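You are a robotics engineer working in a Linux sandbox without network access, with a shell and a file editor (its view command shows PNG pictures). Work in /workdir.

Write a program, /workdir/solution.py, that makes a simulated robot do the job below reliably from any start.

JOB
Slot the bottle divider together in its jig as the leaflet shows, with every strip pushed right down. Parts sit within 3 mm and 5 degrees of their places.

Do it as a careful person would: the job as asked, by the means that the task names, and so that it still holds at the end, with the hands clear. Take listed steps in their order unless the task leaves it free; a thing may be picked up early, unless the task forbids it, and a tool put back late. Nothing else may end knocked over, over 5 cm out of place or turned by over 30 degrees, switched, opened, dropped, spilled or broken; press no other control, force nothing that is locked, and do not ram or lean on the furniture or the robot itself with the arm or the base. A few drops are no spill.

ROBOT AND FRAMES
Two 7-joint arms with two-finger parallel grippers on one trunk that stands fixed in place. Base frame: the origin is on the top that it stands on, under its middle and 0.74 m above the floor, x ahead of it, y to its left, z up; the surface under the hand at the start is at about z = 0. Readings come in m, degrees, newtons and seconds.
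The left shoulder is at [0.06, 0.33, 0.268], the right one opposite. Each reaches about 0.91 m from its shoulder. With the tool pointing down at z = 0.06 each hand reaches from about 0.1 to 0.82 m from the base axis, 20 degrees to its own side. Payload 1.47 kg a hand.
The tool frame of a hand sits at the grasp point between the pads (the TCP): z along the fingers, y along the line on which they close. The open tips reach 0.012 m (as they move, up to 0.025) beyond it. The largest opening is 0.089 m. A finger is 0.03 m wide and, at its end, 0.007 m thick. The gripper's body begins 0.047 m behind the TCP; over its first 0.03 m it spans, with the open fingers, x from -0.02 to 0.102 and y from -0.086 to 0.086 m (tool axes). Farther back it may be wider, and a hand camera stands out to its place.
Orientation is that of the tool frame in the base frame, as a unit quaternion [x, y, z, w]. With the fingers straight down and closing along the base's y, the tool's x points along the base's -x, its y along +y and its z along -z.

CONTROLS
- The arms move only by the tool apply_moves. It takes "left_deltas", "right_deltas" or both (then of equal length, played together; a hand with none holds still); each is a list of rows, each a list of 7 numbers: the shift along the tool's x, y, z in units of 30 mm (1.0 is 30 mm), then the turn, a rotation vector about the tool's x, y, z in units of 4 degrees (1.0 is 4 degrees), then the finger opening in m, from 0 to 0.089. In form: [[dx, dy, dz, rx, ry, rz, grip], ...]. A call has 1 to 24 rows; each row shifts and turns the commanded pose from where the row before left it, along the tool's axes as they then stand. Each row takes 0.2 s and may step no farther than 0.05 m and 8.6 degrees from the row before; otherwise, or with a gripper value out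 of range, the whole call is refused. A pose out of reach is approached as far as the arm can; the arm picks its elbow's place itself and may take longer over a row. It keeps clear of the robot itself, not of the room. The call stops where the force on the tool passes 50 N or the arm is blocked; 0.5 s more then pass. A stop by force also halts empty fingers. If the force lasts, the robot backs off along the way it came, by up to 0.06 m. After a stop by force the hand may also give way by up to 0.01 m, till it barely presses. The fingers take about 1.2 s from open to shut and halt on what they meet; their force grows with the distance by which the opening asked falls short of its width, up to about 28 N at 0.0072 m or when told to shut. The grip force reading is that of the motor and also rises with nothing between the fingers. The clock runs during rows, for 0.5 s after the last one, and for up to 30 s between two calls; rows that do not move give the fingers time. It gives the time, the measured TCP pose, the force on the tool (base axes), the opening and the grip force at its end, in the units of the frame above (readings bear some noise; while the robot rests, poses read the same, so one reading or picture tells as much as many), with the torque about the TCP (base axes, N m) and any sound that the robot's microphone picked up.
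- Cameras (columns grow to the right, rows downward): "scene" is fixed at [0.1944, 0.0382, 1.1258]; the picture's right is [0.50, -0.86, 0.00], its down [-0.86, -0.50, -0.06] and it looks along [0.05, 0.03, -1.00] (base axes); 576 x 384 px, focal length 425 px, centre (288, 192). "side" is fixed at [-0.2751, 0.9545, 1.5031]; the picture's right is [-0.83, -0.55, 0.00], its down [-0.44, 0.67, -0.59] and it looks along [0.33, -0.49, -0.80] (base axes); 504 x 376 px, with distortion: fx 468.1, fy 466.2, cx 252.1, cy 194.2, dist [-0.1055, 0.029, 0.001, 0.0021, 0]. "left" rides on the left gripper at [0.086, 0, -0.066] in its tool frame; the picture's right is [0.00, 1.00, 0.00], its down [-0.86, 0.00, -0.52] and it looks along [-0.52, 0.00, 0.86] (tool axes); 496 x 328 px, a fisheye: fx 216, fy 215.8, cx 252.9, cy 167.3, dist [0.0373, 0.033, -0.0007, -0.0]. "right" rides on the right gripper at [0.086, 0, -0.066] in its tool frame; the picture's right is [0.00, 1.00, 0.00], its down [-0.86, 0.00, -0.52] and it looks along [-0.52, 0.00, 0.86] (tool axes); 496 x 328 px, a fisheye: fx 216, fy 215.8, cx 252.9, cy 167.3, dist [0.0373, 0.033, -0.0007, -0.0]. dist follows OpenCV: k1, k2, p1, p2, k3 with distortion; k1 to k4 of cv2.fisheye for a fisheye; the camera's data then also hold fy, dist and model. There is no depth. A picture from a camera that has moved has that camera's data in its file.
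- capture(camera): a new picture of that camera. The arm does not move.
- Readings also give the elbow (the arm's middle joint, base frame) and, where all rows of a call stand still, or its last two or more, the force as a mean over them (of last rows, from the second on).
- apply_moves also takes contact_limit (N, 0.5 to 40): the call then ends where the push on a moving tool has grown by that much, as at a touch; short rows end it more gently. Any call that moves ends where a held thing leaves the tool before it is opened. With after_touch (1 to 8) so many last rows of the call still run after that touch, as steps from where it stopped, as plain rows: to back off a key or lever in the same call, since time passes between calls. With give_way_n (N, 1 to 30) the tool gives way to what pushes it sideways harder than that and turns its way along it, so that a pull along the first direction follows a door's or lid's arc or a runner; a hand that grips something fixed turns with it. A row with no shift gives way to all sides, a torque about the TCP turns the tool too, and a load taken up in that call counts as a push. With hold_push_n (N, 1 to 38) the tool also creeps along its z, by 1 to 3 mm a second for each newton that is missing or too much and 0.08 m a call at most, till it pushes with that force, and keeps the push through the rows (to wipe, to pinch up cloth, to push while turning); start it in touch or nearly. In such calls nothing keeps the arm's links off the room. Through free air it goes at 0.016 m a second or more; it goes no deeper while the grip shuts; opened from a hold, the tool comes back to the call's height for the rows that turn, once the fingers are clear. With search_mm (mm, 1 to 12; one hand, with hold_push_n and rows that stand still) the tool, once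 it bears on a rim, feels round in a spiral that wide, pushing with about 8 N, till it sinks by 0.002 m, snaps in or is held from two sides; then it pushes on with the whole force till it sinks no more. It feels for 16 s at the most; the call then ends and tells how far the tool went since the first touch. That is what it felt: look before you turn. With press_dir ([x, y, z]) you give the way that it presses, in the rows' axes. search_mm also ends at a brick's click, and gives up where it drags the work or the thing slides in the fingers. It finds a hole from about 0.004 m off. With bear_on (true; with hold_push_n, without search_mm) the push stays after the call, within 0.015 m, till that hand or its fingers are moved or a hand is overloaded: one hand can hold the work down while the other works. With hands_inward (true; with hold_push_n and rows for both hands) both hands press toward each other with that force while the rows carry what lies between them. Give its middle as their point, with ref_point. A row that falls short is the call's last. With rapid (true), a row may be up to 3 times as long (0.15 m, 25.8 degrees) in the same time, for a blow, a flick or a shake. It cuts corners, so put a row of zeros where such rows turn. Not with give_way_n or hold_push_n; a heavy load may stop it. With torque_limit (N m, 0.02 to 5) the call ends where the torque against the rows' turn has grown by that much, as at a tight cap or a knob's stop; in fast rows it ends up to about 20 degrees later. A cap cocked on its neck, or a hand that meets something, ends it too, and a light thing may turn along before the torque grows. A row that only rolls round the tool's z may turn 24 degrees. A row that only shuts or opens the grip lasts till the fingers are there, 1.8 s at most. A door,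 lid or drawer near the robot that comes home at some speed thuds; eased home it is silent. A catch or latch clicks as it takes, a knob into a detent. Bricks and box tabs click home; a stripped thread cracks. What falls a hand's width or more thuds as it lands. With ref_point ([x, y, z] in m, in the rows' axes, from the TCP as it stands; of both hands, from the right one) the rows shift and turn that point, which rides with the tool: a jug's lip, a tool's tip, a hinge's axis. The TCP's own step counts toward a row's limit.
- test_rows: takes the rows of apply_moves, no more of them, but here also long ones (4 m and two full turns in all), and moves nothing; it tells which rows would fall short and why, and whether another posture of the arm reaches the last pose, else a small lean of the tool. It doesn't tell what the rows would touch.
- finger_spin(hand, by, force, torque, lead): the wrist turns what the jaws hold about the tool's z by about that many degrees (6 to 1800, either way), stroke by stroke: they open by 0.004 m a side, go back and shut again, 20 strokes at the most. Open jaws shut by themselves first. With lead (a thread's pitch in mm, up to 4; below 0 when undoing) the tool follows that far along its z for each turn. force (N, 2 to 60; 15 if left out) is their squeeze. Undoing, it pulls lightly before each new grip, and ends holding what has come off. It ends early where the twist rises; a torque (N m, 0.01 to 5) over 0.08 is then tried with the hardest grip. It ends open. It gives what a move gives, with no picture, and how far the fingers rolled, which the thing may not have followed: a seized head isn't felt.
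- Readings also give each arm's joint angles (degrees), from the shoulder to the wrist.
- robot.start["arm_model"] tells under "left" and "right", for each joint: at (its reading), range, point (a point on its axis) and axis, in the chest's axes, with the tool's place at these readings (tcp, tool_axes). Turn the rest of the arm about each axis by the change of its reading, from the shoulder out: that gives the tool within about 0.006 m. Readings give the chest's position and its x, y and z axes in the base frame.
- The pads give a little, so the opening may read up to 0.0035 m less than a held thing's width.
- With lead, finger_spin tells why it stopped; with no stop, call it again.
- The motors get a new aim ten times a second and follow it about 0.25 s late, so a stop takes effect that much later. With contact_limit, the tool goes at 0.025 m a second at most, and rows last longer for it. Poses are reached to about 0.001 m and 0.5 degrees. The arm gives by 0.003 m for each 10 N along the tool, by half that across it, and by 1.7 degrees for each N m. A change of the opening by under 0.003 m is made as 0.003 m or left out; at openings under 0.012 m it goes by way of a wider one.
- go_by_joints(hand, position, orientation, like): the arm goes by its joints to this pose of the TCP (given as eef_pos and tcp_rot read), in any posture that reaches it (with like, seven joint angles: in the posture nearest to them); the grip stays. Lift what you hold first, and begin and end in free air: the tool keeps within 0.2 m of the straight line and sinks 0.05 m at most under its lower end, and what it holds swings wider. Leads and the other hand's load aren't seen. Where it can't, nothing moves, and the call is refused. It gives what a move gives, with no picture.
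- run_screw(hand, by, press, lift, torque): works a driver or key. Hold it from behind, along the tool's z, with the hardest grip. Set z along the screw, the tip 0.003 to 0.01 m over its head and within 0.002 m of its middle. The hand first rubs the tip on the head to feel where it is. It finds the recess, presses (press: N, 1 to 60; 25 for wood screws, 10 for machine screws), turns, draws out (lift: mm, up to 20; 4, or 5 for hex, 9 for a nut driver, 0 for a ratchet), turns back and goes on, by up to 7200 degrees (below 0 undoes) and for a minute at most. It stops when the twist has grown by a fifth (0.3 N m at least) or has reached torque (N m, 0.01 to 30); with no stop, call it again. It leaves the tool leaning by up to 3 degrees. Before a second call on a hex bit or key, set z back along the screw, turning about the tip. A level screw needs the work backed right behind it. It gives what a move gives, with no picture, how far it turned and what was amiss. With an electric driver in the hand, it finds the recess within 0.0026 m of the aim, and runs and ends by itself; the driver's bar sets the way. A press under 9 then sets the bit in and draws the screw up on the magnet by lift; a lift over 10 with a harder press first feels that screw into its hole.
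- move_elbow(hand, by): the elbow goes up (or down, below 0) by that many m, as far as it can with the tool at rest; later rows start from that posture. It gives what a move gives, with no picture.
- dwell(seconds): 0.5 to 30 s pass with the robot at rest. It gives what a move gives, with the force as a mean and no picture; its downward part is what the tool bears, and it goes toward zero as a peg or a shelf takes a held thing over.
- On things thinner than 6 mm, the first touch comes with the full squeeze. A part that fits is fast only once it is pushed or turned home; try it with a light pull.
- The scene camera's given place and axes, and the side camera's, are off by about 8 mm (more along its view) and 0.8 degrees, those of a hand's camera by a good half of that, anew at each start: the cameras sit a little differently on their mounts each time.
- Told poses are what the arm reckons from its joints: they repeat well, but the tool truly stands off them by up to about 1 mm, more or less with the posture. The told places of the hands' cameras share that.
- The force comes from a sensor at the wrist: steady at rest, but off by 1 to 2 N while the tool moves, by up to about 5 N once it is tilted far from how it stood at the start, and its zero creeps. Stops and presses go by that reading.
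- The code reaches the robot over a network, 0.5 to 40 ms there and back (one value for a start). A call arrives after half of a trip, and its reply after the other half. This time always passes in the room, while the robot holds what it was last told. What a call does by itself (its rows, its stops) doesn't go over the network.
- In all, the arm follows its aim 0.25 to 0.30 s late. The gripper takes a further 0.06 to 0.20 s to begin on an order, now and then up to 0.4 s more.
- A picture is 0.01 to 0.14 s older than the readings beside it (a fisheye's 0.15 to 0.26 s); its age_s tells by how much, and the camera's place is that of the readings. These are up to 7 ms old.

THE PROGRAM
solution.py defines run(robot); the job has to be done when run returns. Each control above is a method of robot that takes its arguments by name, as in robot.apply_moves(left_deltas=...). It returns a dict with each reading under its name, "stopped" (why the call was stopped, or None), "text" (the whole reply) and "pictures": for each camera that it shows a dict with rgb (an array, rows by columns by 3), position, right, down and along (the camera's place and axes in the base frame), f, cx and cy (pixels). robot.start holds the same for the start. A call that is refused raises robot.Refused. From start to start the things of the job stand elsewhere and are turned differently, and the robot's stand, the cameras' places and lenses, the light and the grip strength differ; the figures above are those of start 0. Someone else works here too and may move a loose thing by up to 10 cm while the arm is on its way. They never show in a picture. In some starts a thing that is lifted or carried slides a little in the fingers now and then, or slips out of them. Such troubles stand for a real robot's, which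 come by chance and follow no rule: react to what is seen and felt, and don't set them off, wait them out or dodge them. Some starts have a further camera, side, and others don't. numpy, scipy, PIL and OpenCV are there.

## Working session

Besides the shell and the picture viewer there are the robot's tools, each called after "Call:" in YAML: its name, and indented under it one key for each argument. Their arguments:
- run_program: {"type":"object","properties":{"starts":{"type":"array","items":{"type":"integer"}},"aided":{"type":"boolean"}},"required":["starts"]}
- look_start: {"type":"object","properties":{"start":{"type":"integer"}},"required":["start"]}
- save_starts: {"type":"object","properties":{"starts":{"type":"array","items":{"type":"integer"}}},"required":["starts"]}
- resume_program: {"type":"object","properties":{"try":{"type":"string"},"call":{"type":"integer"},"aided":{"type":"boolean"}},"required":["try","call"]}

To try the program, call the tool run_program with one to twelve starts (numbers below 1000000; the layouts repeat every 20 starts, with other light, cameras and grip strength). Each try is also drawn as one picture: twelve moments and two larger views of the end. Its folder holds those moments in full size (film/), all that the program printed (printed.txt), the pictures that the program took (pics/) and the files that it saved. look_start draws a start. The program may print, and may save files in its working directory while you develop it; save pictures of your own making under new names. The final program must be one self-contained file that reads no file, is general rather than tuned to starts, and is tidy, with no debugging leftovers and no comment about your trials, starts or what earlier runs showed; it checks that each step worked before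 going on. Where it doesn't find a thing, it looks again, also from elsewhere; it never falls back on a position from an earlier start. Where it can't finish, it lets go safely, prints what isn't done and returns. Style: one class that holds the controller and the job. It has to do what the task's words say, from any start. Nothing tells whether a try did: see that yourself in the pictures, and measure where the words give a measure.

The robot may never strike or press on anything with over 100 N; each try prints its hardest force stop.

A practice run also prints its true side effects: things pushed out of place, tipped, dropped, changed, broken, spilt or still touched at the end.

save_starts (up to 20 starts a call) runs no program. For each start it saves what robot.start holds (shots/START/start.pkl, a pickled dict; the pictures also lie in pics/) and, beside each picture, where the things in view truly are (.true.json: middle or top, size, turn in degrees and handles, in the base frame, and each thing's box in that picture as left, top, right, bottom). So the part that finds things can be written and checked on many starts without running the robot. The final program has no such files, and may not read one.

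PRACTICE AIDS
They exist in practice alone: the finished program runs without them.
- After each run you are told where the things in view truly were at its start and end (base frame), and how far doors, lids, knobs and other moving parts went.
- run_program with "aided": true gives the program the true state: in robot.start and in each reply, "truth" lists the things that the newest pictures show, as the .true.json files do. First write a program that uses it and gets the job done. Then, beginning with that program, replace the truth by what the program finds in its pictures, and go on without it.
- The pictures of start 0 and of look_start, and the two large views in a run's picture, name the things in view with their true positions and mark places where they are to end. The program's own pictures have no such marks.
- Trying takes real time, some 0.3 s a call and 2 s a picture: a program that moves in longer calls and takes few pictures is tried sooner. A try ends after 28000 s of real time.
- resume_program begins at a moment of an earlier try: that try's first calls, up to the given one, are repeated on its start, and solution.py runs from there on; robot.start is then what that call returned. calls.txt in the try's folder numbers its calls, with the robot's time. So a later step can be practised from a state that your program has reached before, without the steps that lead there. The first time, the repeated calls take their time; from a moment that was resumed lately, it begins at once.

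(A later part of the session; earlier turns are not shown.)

```bash
cd /workdir && cat src/a_geometry.py src/b_vision.py
```

```text
"""Slot the bottle divider together in its jig.

The five long strips go into the jig's combs with their slots up, then the seven
short strips go across them with their slots down. Jig, racks and strips are
found by matching their edges in the pictures, which also calibrates the hand
cameras. A strip that slips is searched for, picked up as it lies and, where
need be, passed to the other hand to get it upright.
"""
from contextlib import suppress
from functools import lru_cache
from itertools import combinations, islice, product
from types import SimpleNamespace

import cv2
import numpy as np
from numpy.linalg import inv, norm
from scipy.ndimage import binary_dilation, gaussian_filter1d, maximum_filter, uniform_filter1d
from scipy.spatial import ConvexHull, cKDTree
from scipy.spatial.transform import Rotation

# Sizes of the parts, in m. A strip's frame has x along it and z towards the edge that ends up on top.
PITCH, THICK, HEIGHT, SLOT = 0.045, 0.003, 0.07, 0.0038
DECK = 0.012                     # top of the jig's plate and of the racks' bases
SEAT = DECK + HEIGHT / 2         # middle of a strip that is right down
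TOP = DECK + HEIGHT
EDGE_STEP = 0.004                # spacing of the points along a model's edges
DIRECTIONS = 12                  # edge directions told apart in a picture

HANDS = ('left', 'right')
SIDE = {'left': 1, 'right': -1}
OTHER = {'left': 'right', 'right': 'left'}
GAP = 0.02                       # finger opening that fits between neighbouring strips
GRIP_HEIGHT = 0.023              # TCP above the middle of a strip held by its faces
CELLS = PITCH * np.array([0.5, -0.5, 1.5, -1.5])     # spots along a strip where fingers fit between crossing strips
CARRY_HEIGHT = TOP + 0.025       # lowest point of a carried strip
TRAVEL_HEIGHT = 0.145
POSTURE = [60, -40, -32, 125, -22, 90, -145]         # joint angles with the elbow out and room for the wrist to turn


class Setback(Exception):
    """A step did not work out; the job looks again and retries."""


class OutOfReach(Setback):
    """An arm fell short of its target."""


class InTheWay(Setback):
    """A strip can't be handled until another one has been moved."""


def pose(x=0.0, y=0.0, z=0.0, roll=0.0, pitch=0.0, yaw=0.0):
    """A 4 x 4 pose from metres and degrees."""
    frame = np.eye(4)
    frame[:3, :3] = Rotation.from_euler('xyz', [roll, pitch, yaw], degrees=True).as_matrix()
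    frame[:3, 3] = x, y, z
    return frame


DOWN = pose(pitch=180)           # fingers down, closing along y, camera towards the robot


def from_vector(vector):
    """A pose from a shift and a rotation vector."""
    frame = np.eye(4)
    frame[:3, :3] = Rotation.from_rotvec(vector[3:]).as_matrix()
    frame[:3, 3] = vector[:3]
    return frame


def between(first, second):
    """Shift and rotation vector that lead from one pose to another, in the first one's axes."""
    frame = inv(first) @ second
    return np.r_[frame[:3, 3], Rotation.from_matrix(frame[:3, :3]).as_rotvec()]


def moved(frame, points):
    return points @ frame[:3, :3].T + frame[:3, 3]


def at_height(frame, height):
    return pose(z=height - frame[2, 3]) @ frame


def heading(frame):
    return np.degrees(np.arctan2(frame[1, 0], frame[0, 0]))


def spread(shifts, turns):
    """Tolerances along and about three axes, from mm and degrees."""
    return np.r_[np.broadcast_to(shifts, 3) * 1e-3, np.radians(np.broadcast_to(turns, 3))]


def unit(vectors):
    return vectors / (norm(vectors, axis=-1, keepdims=True) + 1e-12)


def centred(count, pitch):
    return (np.arange(count) - (count - 1) / 2) * pitch


def grid(*axes):
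    return np.stack(np.meshgrid(*axes, indexing='ij'), -1)


def prism(outline, axis, low, high, pieces=None):
    """Edges and convex solids of an outline drawn out along an axis."""
    def rims(polygon):
        return [np.insert(np.array(polygon, float), axis, level, axis=1) for level in (low, high)]

    near, far = rims(outline)
    edges = [*zip(near, np.roll(near, 1, 0)), *zip(far, np.roll(far, 1, 0)), *zip(near, far)]
    return edges, [np.vstack(rims(piece)) for piece in pieces or [outline]]


def box(xs, ys, zs):
    return prism([(xs[0], ys[0]), (xs[1], ys[0]), (xs[1], ys[1]), (xs[0], ys[1])], 2, *zs)


def comb(slots, end, levels, chamfer, axis, low, high):
    """A row of chamfered slots; levels are those of its back, the slots' roots and the teeth's tips."""
    back, root, tip = levels
    shoulder = tip - np.sign(tip - root) * chamfer[1]

    def flank(slot, side):
        wall = slot + side * SLOT / 2
        return [(wall, root), (wall, shoulder), (wall + side * chamfer[0], tip)]

    rising = [[(-end, root), (-end, tip)]] + [flank(slot, 1) for slot in slots]
    falling = [flank(slot, -1)[::-1] for slot in slots] + [[(end, tip), (end, root)]]
    pieces = [up + down for up, down in zip(rising, falling)]
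    outline = [(-end, back)] + sum(pieces, [])[1:-1] + [(end, back)]
    if back != root:
        pieces.append([(-end, back), (-end, root), (end, root), (end, back)])
    return prism(outline, axis, low, high, pieces)


def make_shape(parts):
    """Points and tangents along the parts' edges, and the planes that bound their solids."""
    points, tangents, planes = [], [], []
    for edges, solids in parts:
        for start, end in edges:
            length = norm(end - start)
            count = int(length / EDGE_STEP + 0.2)
            points += [start + (end - start) * (i + 0.5) / count for i in range(count)]
            tangents += [(end - start) / length] * count
        for corners in solids:
            planes.append(np.resize(np.unique(ConvexHull(corners).equations.round(7), axis=0), (8, 4)))
    points = np.array(points)
    return SimpleNamespace(points=points, tangents=np.array(tangents), planes=np.array(planes),
                           low=points.min(0), high=points.max(0))


def make_body(shape, frame, **more):
    return SimpleNamespace(shape=shape, pose=frame, **more)


def joined(bodies):
    """One shape made of several bodies."""
    points = np.vstack([moved(body.pose, body.shape.points) for body in bodies])
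    return SimpleNamespace(points=points, low=points.min(0), high=points.max(0),
                           tangents=np.vstack([body.shape.tangents @ body.pose[:3, :3].T for body in bodies]),
                           planes=np.vstack([body.shape.planes @ inv(body.pose) for body in bodies]))


def jig_shape():
    parts = [box((-0.1395, 0.1395), (-0.1925, 0.1925), (0, DECK))]
    wall = np.array([(0.1755, DECK), (0.1755, 0.042), (0.1805, 0.049), (0.1875, 0.049), (0.1875, DECK)])
    for side in (-1, 1):
        parts.append(comb(centred(5, PITCH), 0.1075, (DECK, DECK, 0.044), (0.005, 0.007),
                          1, side * 0.1536, side * 0.1755))
        parts.append(prism(wall * (side, 1), 0, -0.1075, 0.1075))
    return make_shape(parts)


def rack_shape(slots, length, comb_at):
    half = slots[-1] + 0.0195
    parts = [box((-length / 2 - 0.005, length / 2 + 0.005), (-half, half), (0, DECK))]
    for middle in (-comb_at, comb_at):
        parts.append(comb(slots, half - 0.0017, (DECK, DECK, 0.042), (0.005, 0.007),
                          0, middle - 0.008, middle + 0.008))
    return make_shape(parts)


def strip_shape(length, slot_count, slots_up):
    levels = np.array([-HEIGHT / 2, -0.0006, HEIGHT / 2]) * (1 if slots_up else -1)
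    return make_shape([comb(centred(slot_count, PITCH), length / 2, levels, (0.006, 0.01),
                            1, -THICK / 2, THICK / 2)])


def make_kind(name, length, slot_count, slots_up, places, spacing, comb_at, **handling):
    """One sort of strip, with its rack and its places in the jig."""
    slots = centred(len(places), spacing)
    return SimpleNamespace(name=name, length=length, shape=strip_shape(length, slot_count, slots_up), places=places,
                           slots=slots, rack_shape=rack_shape(slots, length, comb_at), **handling)


# A strip is gripped grip_at from its middle. It meets nothing higher than clear above its seat,
# and lower than guided the slots keep it in its place.
LONG = make_kind('long', 0.35, 7, True, [pose(x, 0, SEAT, yaw=90) for x in centred(5, PITCH)], 0.037, 0.1125,
                 grip_at=0, clear=0.05, guided=0.021)
SHORT = make_kind('short', 0.26, 5, False, [pose(0, y, SEAT) for y in centred(7, PITCH)], 0.036, 0.0675,
                  grip_at=PITCH / 2, clear=0.082, guided=0.045)

# Room that the hands stay out of: by the robot's trunk, and behind the jig where the leaflet stands.
TRUNK = make_shape([box((0.0, 0.115), (-0.4, 0.4), (0, 0.2))])
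LEAFLET = make_shape([prism([(0.155, 0), (0.275, 0.265), (0.275, 0)], 1, -0.36, 0.36)])


def finger_reach(opening):
    """How far the finger tips stand beyond the TCP; they swing on links."""
    return np.sqrt(0.055 ** 2 - (opening / 2 - 0.009) ** 2) - 0.0299


@lru_cache(maxsize=None)
def gripper_shape(opening):
    """Fingers, links, body, wrist and camera in the tool frame."""
    inner, tip = opening / 2, finger_reach(opening)
    parts = [box((-0.037, 0.037), (-0.053, 0.053), (-0.19, -0.046)),
             box((-0.06, 0.06), (-0.06, 0.06), (-0.3, -0.15)),
             box((-0.057, -0.037), (-0.02, 0.02), (-0.12, -0.075)),
             box((0.068, 0.104), (-0.018, 0.018), (-0.1, -0.054))]
    links = np.array([(0, -0.038), (0.014, -0.038), (0.05, -0.058), (0.042, -0.085), (0, -0.085)]) + (inner, tip)
    for side in (-1, 1):
        parts.append(box((-0.016, 0.016), (side * inner, side * (inner + 0.007)), (tip - 0.038, tip)))
        parts.append(box((-0.012, 0.012), (side * inner, side * (inner + 0.0125)), (tip - 0.038, tip - 0.008)))
        parts.append(prism(links * (side, 1), 0, -0.017, 0.017))
    return make_shape(parts)


def hidden(eye, points, bodies):
    """Which points the bodies hide from the eye."""
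    covered = np.zeros(len(points), bool)
    for body in bodies:
        to_body = inv(body.pose)
        origin, ends = moved(to_body, eye), moved(to_body, points)
        rays = ends - origin + 1e-12
        low, high = (body.shape.low - origin) / rays, (body.shape.high - origin) / rays
        near = np.minimum(low, high).max(1).clip(0, None) < np.maximum(low, high).min(1).clip(None, 1)
        near = np.flatnonzero(near & ~covered)
        for planes in body.shape.planes:
            first = planes[:, :3] @ origin + planes[:, 3] + 2e-4
            if first.max() > 0 and len(near):
                last = ends[near] @ planes[:, :3].T + planes[:, 3] + 2e-4
                crossing = first / (first - last + 1e-12)
                enter = np.where(first > 0, np.where(last > 0, 2, crossing), 0).max(1)
                leave = np.where((first <= 0) & (last > 0), crossing, 1).min(1)
                covered[near[enter < leave]] = True
    return covered


def distance(points, body, limit):
    """Least distance from the points to the body's solids, below zero inside; at most limit."""
    local = moved(inv(body.pose), points)
    local = local[((local > body.shape.low - limit) & (local < body.shape.high + limit)).all(1)]
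    if not len(local):
        return limit
    planes = body.shape.planes
    return min(limit, (planes[..., :3] @ local.T + planes[..., 3:]).max(1).min())


def clearance(body, others, limit=0.01):
    """Least distance from a body to the others and to the bench; at most limit."""
    points = moved(body.pose, body.shape.points)
    gaps = [limit, points[:, 2].min()]
    for other in others:
        gaps += [distance(points, other, limit), distance(moved(other.pose, other.shape.points), body, limit)]
    return min(gaps)


def make_view(picture, mount, gripper=None):
    """A picture with its camera; mount and tweak correct the place that the camera is told to have."""
    told = np.eye(4)
    axes = np.array([picture['right'], picture['down'], picture['along']], float).T
    told[:3, :3] = Rotation.from_matrix(axes).as_matrix()
    told[:3, 3] = picture['position']
    return SimpleNamespace(picture=picture, image=picture['rgb'].astype(np.float32), told=told, mount=mount,
                           tweak=SimpleNamespace(pose=np.eye(4)), masks=[gripper] if gripper else [],
                           edges=None, on_edge=None)


def eye_of(view):
    return view.told @ view.mount.pose @ view.tweak.pose


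def to_pixels(view, local):
    """Pixels of points given in the camera's frame."""
    lens = view.picture
    x, y, z = local[..., 0], local[..., 1], local[..., 2]
    if lens.get('model') == 'fisheye':
        radius = np.sqrt(x * x + y * y) + 1e-9
        angle = np.arctan2(radius, z)
        square, k = angle * angle, lens['dist']
        scale = angle * (1 + square * (k[0] + square * (k[1] + square * (k[2] + square * k[3])))) / radius
    else:
        depth = np.maximum(z, 1e-3)
        square, k = np.minimum((x * x + y * y) / depth ** 2, 2), lens.get('dist', (0, 0))
        scale = (1 + square * (k[0] + square * k[1])) / depth
    return np.stack([lens['cx'] + lens['f'] * x * scale, lens['cy'] + lens.get('fy', lens['f']) * y * scale], -1)


def project(view, points):
    return to_pixels(view, moved(inv(eye_of(view)), points))


def in_picture(view, pixels):
    rows, columns = view.image.shape[:2]
    x, y = pixels[..., 0], pixels[..., 1]
    inside = (x > 3) & (x < columns - 4) & (y > 3) & (y < rows - 4)
    if view.picture.get('model') == 'fisheye':
        inside &= np.hypot(x - view.picture['cx'], y - view.picture['cy']) < 0.51 * columns
    return inside


def look_up(view, table, pixels, *layer):
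    """Values of a picture-sized table at the pixels; zero outside the picture."""
    inside = in_picture(view, pixels)
    x, y = (np.where(inside, pixels[..., i] + 0.5, 0).astype(np.intp) for i in (0, 1))
    return table[(*layer, y, x)] * inside


def colour_masks(view):
    """Where the picture shows the combs' blue, the strips' brown and the plate's white."""
    red, green, blue = cv2.GaussianBlur(view.image, (0, 0), 0.8).transpose(2, 0, 1) + 4
    is_blue = (blue > 1.3 * red) & (blue > 1.15 * green)
    is_brown = (red > 1.3 * blue) & (red > 1.07 * green)
    is_white = (np.maximum(green, blue) < 1.12 * red) & ~is_brown & (green > 70)
    return {'blue': is_blue, 'brown': is_brown, 'white': is_white}


def direction_of(steps):
    return np.round(np.arctan2(steps[..., 1], steps[..., 0]) / np.pi * DIRECTIONS).astype(np.intp) % DIRECTIONS


def edge_pixels(image):
    """One mask for each direction, of the thinned edges that run about that way; soft shadows are left out."""
    y, x = np.indices(image.shape[:2], np.float32)
    v, u = np.indices((11, 11)) - 5
    strengths, ridges = [], []
    for angle in np.arange(DIRECTIONS) * np.pi / DIRECTIONS:
        cos, sin = float(np.cos(angle)), float(np.sin(angle))
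        along, across = u * cos + v * sin, v * cos - u * sin
        kernel = across * np.exp(-0.5 * ((along / 1.8) ** 2 + (across / 0.8) ** 2))
        slope = cv2.filter2D(image, -1, kernel / (kernel * across).sum() / np.sqrt(3))
        strength = norm(slope, axis=2)
        beside = [cv2.remap(strength, x - side * sin, y + side * cos, cv2.INTER_LINEAR) for side in (-1, 1)]
        sharp = norm(slope - cv2.GaussianBlur(slope, (0, 0), 2), axis=2) > 1.2 + 0.2 * strength
        strengths.append(strength)
        ridges.append(sharp & (strength >= np.maximum(*beside)))
    strongest = np.max(strengths, 0)
    found = np.take_along_axis(np.array(ridges), np.argmax(strengths, 0)[None], 0) & (strongest > 2.2)
    return found & (np.array(strengths) > 0.85 * strongest)


def edges_of(view):
    if view.edges is None:
        view.edges = edge_pixels(view.image)
    return view.edges


def nearness(edges, blur):
    """For each direction, a table that is 1 on those edges and fades within blur pixels."""
    gaps = [cv2.distanceTransform((~mask).astype(np.uint8), cv2.DIST_L2, 3) for mask in edges]
    return np.exp(-0.5 * (np.minimum(gaps, 5 * blur) / blur) ** 2).astype(np.float32)


def on_edge(view):
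    if view.on_edge is None:
        view.on_edge = nearness(edges_of(view), 1.3) > 0.4
    return view.on_edge


def support(view, table, points, tangents):
    """The table's values for edge points, each in the direction that it has in the picture."""
    to_eye = inv(eye_of(view)).astype(np.float32)
    local = moved(to_eye, points.astype(np.float32))
    pixels = to_pixels(view, local)
    steps = to_pixels(view, local + EDGE_STEP * tangents.astype(np.float32) @ to_eye[:3, :3].T) - pixels
    return look_up(view, table, pixels, direction_of(steps))


def support_of_poses(view, table, points, tangents, frames):
    """Mean support for a set of edge points in each of many poses."""
    means = []
    for batch in np.array_split(frames, len(frames) * len(points) // 200000 + 1):
        turns = batch[:, :3, :3].transpose(0, 2, 1)
        means.append(support(view, table, points @ turns + batch[:, None, :3, 3], tangents @ turns).mean(1))
    return np.concatenate(means)


def visible_edges(view, body, scene):
    """The body's edge points that the view shows: their numbers, pixels and steps along the edge."""
    points = moved(body.pose, body.shape.points)
    pixels = project(view, points)
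    steps = project(view, points + EDGE_STEP * body.shape.tangents @ body.pose[:3, :3].T) - pixels
    index = np.flatnonzero(in_picture(view, pixels) & (norm(steps, axis=1) > 1))
    index = index[~hidden(eye_of(view)[:3, 3], points[index], scene + view.masks)]
    return index, pixels[index], steps[index]


def unexplained(view, edges, scene):
    """The edges that remain when those of the scene's bodies are taken away."""
    known = np.zeros(edges.shape, np.uint8)
    for body in scene:
        _, pixels, steps = visible_edges(view, body, scene)
        strokes = np.round(np.stack([pixels - 0.6 * steps, pixels + 0.6 * steps], 1) * 16).astype(np.int32)
        ways = direction_of(steps)
        for way in range(DIRECTIONS):
            alike = (ways - way + 1) % DIRECTIONS < 3
            cv2.polylines(known[way], list(strokes[alike]), False, 1, 3, shift=4)
    return edges & (known == 0)


def match_edges(view, body, scene, radius):
    """Pairs the body's visible edge points with the colour steps within radius pixels of them."""
    index, pixels, steps = visible_edges(view, body, scene)
    if len(index) < 5:
        return None
    along = steps / norm(steps, axis=1, keepdims=True)
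    across = along[:, ::-1] * (1, -1)
    offsets = np.arange(-radius - 2, radius + 2.1, 0.5)
    profile = 0
    for shift in (-1, 0, 1):
        spots = ((pixels + shift * along)[:, None] + offsets[:, None] * across[:, None]).astype(np.float32)
        profile = profile + cv2.remap(view.image, spots[..., 0], spots[..., 1], cv2.INTER_LINEAR) / 3
    slope = 2 * norm(gaussian_filter1d(profile, 1.0, axis=1, order=1), axis=2)
    before, here, after, offsets = slope[:, 2:-4], slope[:, 3:-3], slope[:, 4:-2], offsets[3:-3]
    peaks = here * ((here >= before) & (here >= after)) * (1 - 0.6 * (offsets / (radius + 0.5)) ** 2)
    best = np.arange(len(index)), peaks.argmax(1)
    before, here, after = before[best], here[best], after[best]
    found = offsets[best[1]] + 0.25 * (before - after) / np.minimum(before - 2 * here + after, -1e-6)
    weight = np.minimum(here / 20, 1) ** 2 * (peaks[best] > 3)

    # An edge that has another one close beside it is measured less exactly.
    first, second = cKDTree(pixels).query_pairs(3.0, output_type='ndarray').T
    apart = np.abs(((pixels[first] - pixels[second]) * across[first]).sum(1))
    beside = (apart > 0.5) & (np.abs((along[first] * along[second]).sum(1)) > 0.8)
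    weight[np.union1d(first[beside], second[beside])] *= 0.2
    return SimpleNamespace(view=view, body=body, points=body.shape.points[index], across=across, weight=weight,
                           pixels=pixels + found[:, None] * across)


def linearise(match):
    """A match's misfits in pixels, and how they change as the body or the camera moves."""
    to_eye = inv(eye_of(match.view)) @ match.body.pose
    local = moved(to_eye, match.points)

    def misfit(points):
        return ((to_pixels(match.view, points) - match.pixels) * match.across).sum(1)

    errors = misfit(local)
    slope = np.stack([misfit(local + 1e-5 * axis) - errors for axis in np.eye(3)], 1) / 1e-5
    body_slope = slope @ to_eye[:3, :3]
    return errors, np.c_[body_slope, np.cross(match.points, body_slope)], -np.c_[slope, np.cross(local, slope)]


def fit(views, bodies, scene, free, radii):
    """Lays the bodies' edges on those in the views.

    free lists (thing, tolerances): bodies, camera mounts or views' tweaks whose pose may change.
    """
    anchors = [thing.pose.copy() for thing, _ in free]
    places = {id(thing): slice(6 * i, 6 * i + 6) for i, (thing, _) in enumerate(free)}
    stiffness = np.concatenate([tolerances for _, tolerances in free]) ** -2.0
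    for radius in radii:
        matches = [match for view in views for body in bodies if (match := match_edges(view, body, scene, radius))]
        for _ in range(4):
            normal = np.diag(stiffness)
            pull = -stiffness * np.concatenate([between(old, thing.pose) for old, (thing, _) in zip(anchors, free)])
            for match in matches:
                errors, by_body, by_eye = linearise(match)
                weight = match.weight / (1 + (errors / max(0.35, radius / 4)) ** 2)
                terms = [(places[id(thing)], slopes) for thing, slopes in
                         ((match.body, by_body), (match.view.mount, by_eye), (match.view.tweak, by_eye))
                         if id(thing) in places]
                for place, slopes in terms:
                    pull[place] -= slopes.T @ (weight * errors)
                    for other_place, other_slopes in terms:
                        normal[place, other_place] += slopes.T @ (other_slopes * weight[:, None])
            change = np.linalg.solve(normal, pull)
            for thing, _ in free:
                thing.pose = thing.pose @ from_vector(change[places[id(thing)]])


def agreement(views, body, scene):
    """The share of the body's visible edge points that lie on edges in the pictures, and their number."""
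    hits = []
    for view in views:
        _, pixels, steps = visible_edges(view, body, scene)
        hits += list(look_up(view, on_edge(view), pixels, direction_of(steps)))
    return np.sum(hits) / max(len(hits), 1), len(hits)
```

```bash
cd /workdir && cat src/c_find.py
```

```text
def search_bench(area, cell, yaws, rate):
    """The best score and pose on the bench; rate scores a grid of spots that is turned with the pose."""
    best = -np.inf, area
    for yaw in yaws:
        frame = area @ pose(yaw=yaw)
        spots = moved(frame, grid(centred(281, cell), centred(281, cell), [0])[:, :, 0])
        scores = rate(spots, frame[:3, 0])
        if scores.max() > best[0]:
            best = scores.max(), pose(*spots.reshape(-1, 3)[scores.argmax()], yaw=heading(frame))
    return best


def bands(cell, middles, width):
    """Weights that average over bands of the given width."""
    count = 2 * int((np.max(np.abs(middles)) + width) / cell) + 1
    inside = (np.abs(centred(count, cell)[:, None] - middles) <= width / 2).any(1)
    return inside / inside.sum()


def weigh(values, along, across):
    return cv2.sepFilter2D(values.astype(np.float32), -1, across, along, borderType=cv2.BORDER_CONSTANT)


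def find_jig(views):
    """A score and the rough pose of the jig, from its two blue combs and the white plate between them."""
    cell, masks = 0.004, [colour_masks(view) for view in views]

    def share(colour, spots):
        pixels = [project(view, spots) for view in views]
        hits = sum(look_up(view, mask[colour], at) for view, mask, at in zip(views, masks, pixels))
        return hits / np.maximum(sum(in_picture(view, at) for view, at in zip(views, pixels)), 1)

    def rate(spots, _):
        blue, along = share('blue', spots + (0, 0, 0.035)), bands(cell, [0], 0.215)
        combs = [weigh(blue, along, bands(cell, [side * 0.171], 0.04)) for side in (-1, 1)]
        plate = weigh(share('white', spots + (0, 0, DECK)), bands(cell, [0], 0.27), bands(cell, [0], 0.28))
        return np.cbrt(combs[0] * combs[1] * plate)

    return search_bench(pose(0.35), cell, np.arange(-40, 41, 2), rate)


def find_rack(views, kind, area):
    """A score and the rough pose of a full rack near the area's origin, from the top edges of its strips."""
    cell, tables = 0.002, [nearness(edges_of(view), 1.5) for view in views]
    outside = kind.slots[-1] + kind.slots[1] - kind.slots[0]

    def rate(spots, along):
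        lines = np.mean([support(view, table, spots + (0, 0, TOP), along) for view, table in zip(views, tables)], 0)
        body, rows = bands(cell, [0], kind.length), bands(cell, kind.slots, 0.004)
        beyond = weigh(lines, bands(cell, [-kind.length / 2 - 0.02, kind.length / 2 + 0.02], 0.04), rows)
        beside = weigh(lines, body, bands(cell, [-outside, outside], 0.004))
        return weigh(lines, body, rows) - 0.3 * (beyond + beside)

    return search_bench(area, cell, np.arange(-20, 21), rate)


def slide_into_place(views, body, scene, reach):
    """Moves a model along its x: the slots give a row of possible places, and the ends decide between them."""
    frames = body.pose @ np.array([pose(shift) for shift in np.arange(-reach, reach + 1e-6, 0.001)])
    crosswise = np.abs(body.shape.tangents[:, 0]) < 0.9
    scores = np.zeros(len(frames))
    for view in views:
        index = visible_edges(view, body, scene)[0]
        index = index[crosswise[index]]
        if len(index):
            scores += support_of_poses(view, nearness(edges_of(view), 1.2), body.shape.points[index],
                                       body.shape.tangents[index], frames)

    def merit(frame):
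        body.pose = frame
        share, count = agreement(views, body, scene)
        return (share - 0.5) * count

    body.pose = max(frames[scores == maximum_filter(scores, 41)][:12], key=merit)


def fit_in_plane(views, strip, scene):
    """Fits a held strip that may have slid or turned between the pads."""
    rim = np.flatnonzero(strip.shape.points[:, 1] > 0)[::2]
    points, tangents = strip.shape.points[rim] * (1, 0, 1), strip.shape.tangents[rim]
    ways = np.array([pose(0, 0, z, pitch=pitch) for z, pitch in product(centred(21, 0.002), centred(31, 0.8))])
    frames = (strip.pose @ ways[:, None] @ np.array([pose(x) for x in centred(15, 0.003)])).reshape(-1, 4, 4)
    scores = sum(support_of_poses(view, nearness(edges_of(view), 1.8), points, tangents, frames) for view in views)
    strip.pose = frames[scores.argmax()]
    free = [(strip, spread((5, 0.7, 5), (0.5, 3, 0.3)))]
    fit(views, [strip], scene, free, (3, 2))
    slide_into_place(views, strip, scene, 0.11)
    fit(views, [strip], scene, free, (2, 1.5))


def rays_of(view, pixels):
    """Unit rays, in the base frame, through pixels of a hand camera."""
    angles = np.linspace(0, 1.4, 200)
    lens = view.picture
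    radii = to_pixels(view, np.c_[np.sin(angles), 0 * angles, np.cos(angles)])[:, 0] - lens['cx']
    offsets = (pixels - (lens['cx'], lens['cy'])) * (1, lens['f'] / lens.get('fy', lens['f'])) + 1e-6
    angle = np.interp(norm(offsets, axis=1), radii, angles)[:, None]
    return np.c_[unit(offsets) * np.sin(angle), np.cos(angle)] @ eye_of(view)[:3, :3].T


def sight_planes(view, edges, middle):
    """Normals of the planes through the eye that hold the longest straight edges near a spot."""
    y, x = np.nonzero(edges.any(0))
    angle = np.angle(edges[:, y, x].T @ np.exp(2j * np.pi * np.arange(DIRECTIONS) / DIRECTIONS)) / 2
    pixels, eye = np.c_[x, y], eye_of(view)[:3, 3]
    rays = rays_of(view, pixels)
    normals = unit(np.cross(rays, rays_of(view, pixels + np.c_[np.cos(angle), np.sin(angle)])))
    spots = eye + rays * ((SEAT - eye[2]) / np.minimum(rays[:, 2:], -0.05))
    wanted = (norm((spots - middle)[:, :2], axis=1) < 0.4) & ~hidden(eye, spots, view.masks)
    rays, normals = rays[wanted].astype(np.float32), normals[wanted].astype(np.float32)
    if len(rays) < 20:
        return []
    first, second = np.random.default_rng(0).integers(len(rays), size=(2, 100000))
    planes = np.cross(rays[first], rays[second])
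    apart, planes = norm(planes, axis=1) > 0.12, unit(planes)
    lined_up = np.minimum(*(np.abs((planes * normals[end]).sum(1)) for end in (first, second))) > 0.985
    planes = planes[apart & lined_up][:2500]
    members = (np.abs(planes @ rays.T) < 0.9 / view.picture['f']) & (np.abs(planes @ normals.T) > 0.97)
    found = []
    while len(found) < 12 and len(planes) and (counts := members.sum(1)).max() > 15:
        best = members[counts.argmax()].copy()
        found.append(np.linalg.svd(rays[best], full_matrices=False)[2][2].astype(float))
        members[:, best] = False
    return found


def straight_edges(views, tables, planes, middle, length):
    """Poses, with x along them, of the straight edges of this length that the views agree on best."""
    eyes = [eye_of(view)[:3, 3] for view in views]
    sheets = [(i, normal) for i, normals in enumerate(planes) for normal in normals]
    pairs = [(a, b) for a, b in combinations(sheets, 2) if a[0] != b[0] and abs(a[1] @ b[1]) < 0.97]
    if not pairs:
        return []
    normals = np.array([[a[1], b[1]] for a, b in pairs])
    along = unit(np.cross(normals[:, 0], normals[:, 1]))
    levels = np.c_[[[normal @ eyes[i] for i, normal in pair] for pair in pairs], along @ middle]
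    centres = np.linalg.solve(np.concatenate([normals, along[:, None]], 1), levels[..., None])[..., 0]
    points = centres[:, None] + centred(141, 0.005)[:, None] * along[:, None]
    evidence = np.mean([support(view, table, points, along[:, None]) for view, table in zip(views, tables)], 0)
    evidence[(points[..., 2] < -0.004) | (points[..., 2] > 0.2)] = -0.3
    scores = uniform_filter1d(evidence, round(length / 0.005), axis=1, mode='constant')
    found = []
    for line in np.argsort(-scores.max(1) * (np.abs(along[:, 2]) < 0.6))[:150]:
        centre = points[line, scores[line].argmax()]
        ends = centre + np.outer([-length / 2, length / 2], along[line])
        if len(found) < 6 and all(np.abs(moved(inv(other), ends)[:, 1:]).max() > 0.006 for other in found):
            found.append(pose(*centre, pitch=-np.degrees(np.arcsin(along[line, 2])),
                              yaw=np.degrees(np.arctan2(along[line, 1], along[line, 0]))))
    return found


def poses_on_edge(views, tables, strip, edge):
    """Scores and poses of a strip that has one of its long edges on the given one, the best first."""
    rim = np.flatnonzero(strip.shape.points[:, 1] > 0)[::2]
    points, tangents = strip.shape.points[rim] * (1, 0, 1), strip.shape.tangents[rim]
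    shifts = np.array([pose(shift) for shift in centred(41, 0.003)])
    found = []
    for side in (-1, 1):
        turns = np.array([edge @ pose(roll=roll) @ pose(z=-side * HEIGHT / 2) for roll in range(0, 360, 6)])
        on_line = side * points[:, 2] > HEIGHT / 2 - 0.001
        scores = 0
        for view, table in zip(views, tables):
            # Seen edge-on, all of a strip falls on that one line, which says nothing for the pose.
            face_on = np.minimum(np.abs(turns[:, :3, 1] @ unit(eye_of(view)[:3, 3] - edge[:3, 3])) / 0.35, 1)
            line = support_of_poses(view, table, points[on_line], tangents[on_line], turns[0] @ shifts)
            rest = support_of_poses(view, table, points[~on_line], tangents[~on_line],
                                    (turns[:, None] @ shifts).reshape(-1, 4, 4)).reshape(len(turns), -1)
            scores += 0.4 * line + rest * face_on[:, None] ** 2
        found += [(scores[i, j], turns[i] @ shifts[j]) for i, j in np.argwhere(scores == maximum_filter(scores, 5))]
    return sorted(found, key=lambda candidate: -candidate[0])


def new_edges(view, scene):
    """Edges of something brown that the scene doesn't explain, but for those in close print."""
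    edges = unexplained(view, edges_of(view), scene) & binary_dilation(colour_masks(view)['brown'], iterations=3)
    crowded = cv2.blur(edges.any(0).astype(np.float32), (15, 15)) > 0.27
    return edges & ~binary_dilation(crowded, iterations=4)


def find_strip(views, strip, scene, middle, crevices):
    """Fits the strip that the scene lacks, however it lies near a spot; returns the weight of the evidence.

    crevices are lines on which one of its edges may rest unseen.
    """
    news = [new_edges(view, scene) for view in views]
    tables = [nearness(edges, 1.8) for edges in news]
    planes = [sight_planes(view, edges, middle) for view, edges in zip(views, news)]

    def best_on(edges, count):
        found = []
        for edge in edges:
            options = poses_on_edge(views, tables, strip, edge)[:80]
            found += islice((option for option in options
                             if clearance(make_body(strip.shape, option[1]), scene) > -0.006), 5)
        return [frame for _, frame in sorted(found, key=lambda option: -option[0])[:count]]

    def merit(frame):
        """Stretches of outline that lie on new edges count for a pose, those on no edge at all against it."""
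        strip.pose, total = frame, 0
        for view, table in zip(views, tables):
            _, pixels, steps = visible_edges(view, strip, scene + [strip])
            apart = np.unique(pixels // 3, axis=0, return_index=True)[1]
            pixels, ways = pixels[apart], direction_of(steps[apart])
            total += np.sum(look_up(view, table, pixels, ways) > 0.6)
            total -= np.sum(~look_up(view, on_edge(view), pixels, ways))
        return total / len(views)

    def settled(frame, radii):
        strip.pose = frame
        fit(views, [strip], scene + [strip], [(strip, spread(10, 10))], radii)
        return strip.pose

    candidates = [strip.pose, *best_on(straight_edges(views, tables, planes, middle, strip.kind.length), 12),
                  *best_on([line for line in crevices if norm((line[:3, 3] - middle)[:2]) < 0.2], 6)]
    strip.pose = best = max((settled(frame, (4, 2.5)) for frame in candidates), key=merit)
    slide_into_place(views, strip, scene + [strip], 0.06)
    variants = [best] + [strip.pose @ way for way in (pose(), pose(0, THICK), pose(0, -THICK), pose(roll=180))]
    return merit(max((settled(frame, (2, 1.5)) for frame in variants), key=merit))


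def tilt_of(frame):
    """Degrees by which a frame is rolled about its x from upright."""
    return np.degrees(np.arctan2(frame[2, 1], frame[2, 2]))


def in_line(hold):
    """A strip's pose in the hand, put exactly into the plane between the pads."""
    along = unit(hold[:3, 0] * (1, 0, 1))
    normal = np.array([0, np.sign(hold[1, 1]), 0])
    frame = pose(hold[0, 3], 0, hold[2, 3])
    frame[:3, :3] = np.c_[along, normal, np.cross(along, normal)]
    return frame


def off_cell(along):
    """Whether fingers at this spot along a strip would meet a crossing strip."""
    return np.abs(CELLS - along).min() > 0.004


def face_grips(side, cost):
    """Grips by the faces, over the edge at the top of the side frame; held is the tool once the strip is in line."""
    reach, tilt = finger_reach(THICK), tilt_of(side)
    for overlap, lean, aside, opening in product((0.036, 0.027, 0.02, 0.014, 0.01), centred(7, 11),
                                                 (0, -0.004, 0.004), (GAP, 0.013, 0.03)):
        if abs(tilt + lean) < min(60, abs(tilt) + 12):
            yield SimpleNamespace(
                tool=side @ pose(0, aside, (HEIGHT - overlap) / 2, roll=lean) @ pose(z=reach - overlap / 2) @ DOWN,
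                held=side @ pose(0, 0, HEIGHT / 2 - overlap + reach) @ DOWN, opening=opening, width=THICK,
                cost=cost + max(abs(tilt + lean) - 20, 0) / 30 + abs(lean) / 25 + 50 * (0.036 - overlap)
                + (overlap < 0.012) + 100 * abs(aside) + 0.3 * (opening != GAP))


def edge_grips(side, cost):
    """Grips across the whole width, over the face at the top of the side frame."""
    tilt = tilt_of(side)
    for depth, lean, margin in product((0.008, 0.001), centred(7, 10), (0.011, 0.007)):
        width, drop = HEIGHT * np.cos(np.radians(lean)), HEIGHT / 2 * abs(np.sin(np.radians(lean)))
        tool = side @ pose(roll=lean) @ pose(z=finger_reach(width + margin) + THICK / 2 - drop - depth) @ DOWN
        if abs(tilt + lean) < min(45, abs(tilt) + 22):
            yield SimpleNamespace(tool=tool, held=tool, opening=width + margin, width=width,
                                  cost=cost + abs(tilt + lean) / 60 + abs(lean) / 15
                                  + 0.5 * (depth < 0.005) + 0.3 * (margin < 0.01))


def all_grips(strip):
    """Every sort of grip, at every spot along the strip."""
    sorts = [*face_grips(strip.pose, 0), *face_grips(strip.pose @ pose(roll=180), 3),
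             *edge_grips(strip.pose @ pose(roll=90), 2.5), *edge_grips(strip.pose @ pose(roll=-90), 2.5)]
    for along in centred(2 * int((strip.kind.length / 2 - 0.01) / 0.0075) + 1, 0.0075):
        shift = pose(*along * strip.pose[:3, 0])
        for grip in sorts:
            awkward = grip.width == THICK and strip.kind is SHORT and off_cell(along)
            yield SimpleNamespace(tool=shift @ grip.tool, held=shift @ grip.held, opening=grip.opening,
                                  width=grip.width, cost=grip.cost + 15 * abs(along) + awkward)


def room_for(grip, strip, obstacles):
    """The least room, up to 3 mm, that the gripper has on its way in and as it shuts."""
    checks = [(grip.opening, back, obstacles + [strip]) for back in (0, 0.025, 0.05)]
    if grip.width == THICK:
        checks += [(opening, 0, obstacles) for opening in (grip.opening / 2, THICK)]
    room = 0.003
    for opening, back, bodies in checks:
        gripper = make_body(gripper_shape(round(opening, 3)), grip.tool @ pose(z=-back))
        room = clearance(gripper, bodies, room)
        if room < 0.001:
            break
    return room


def plan_grip(strip, obstacles, luck=0.0):
    """The best grip for which there is room, or None; luck varies the choice after a failure."""
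    grips = list(all_grips(strip))
    for grip, chance in zip(grips, np.random.random(len(grips))):
        grip.cost += luck * chance
    best = None
    for grip in sorted(grips, key=lambda grip: grip.cost):
        if best and grip.cost > best.cost:
            break
        room = room_for(grip, strip, obstacles)
        grip.cost += 700 * (0.003 - room)
        if room >= 0.001 and (not best or grip.cost < best.cost):
            best = grip
    return best
```

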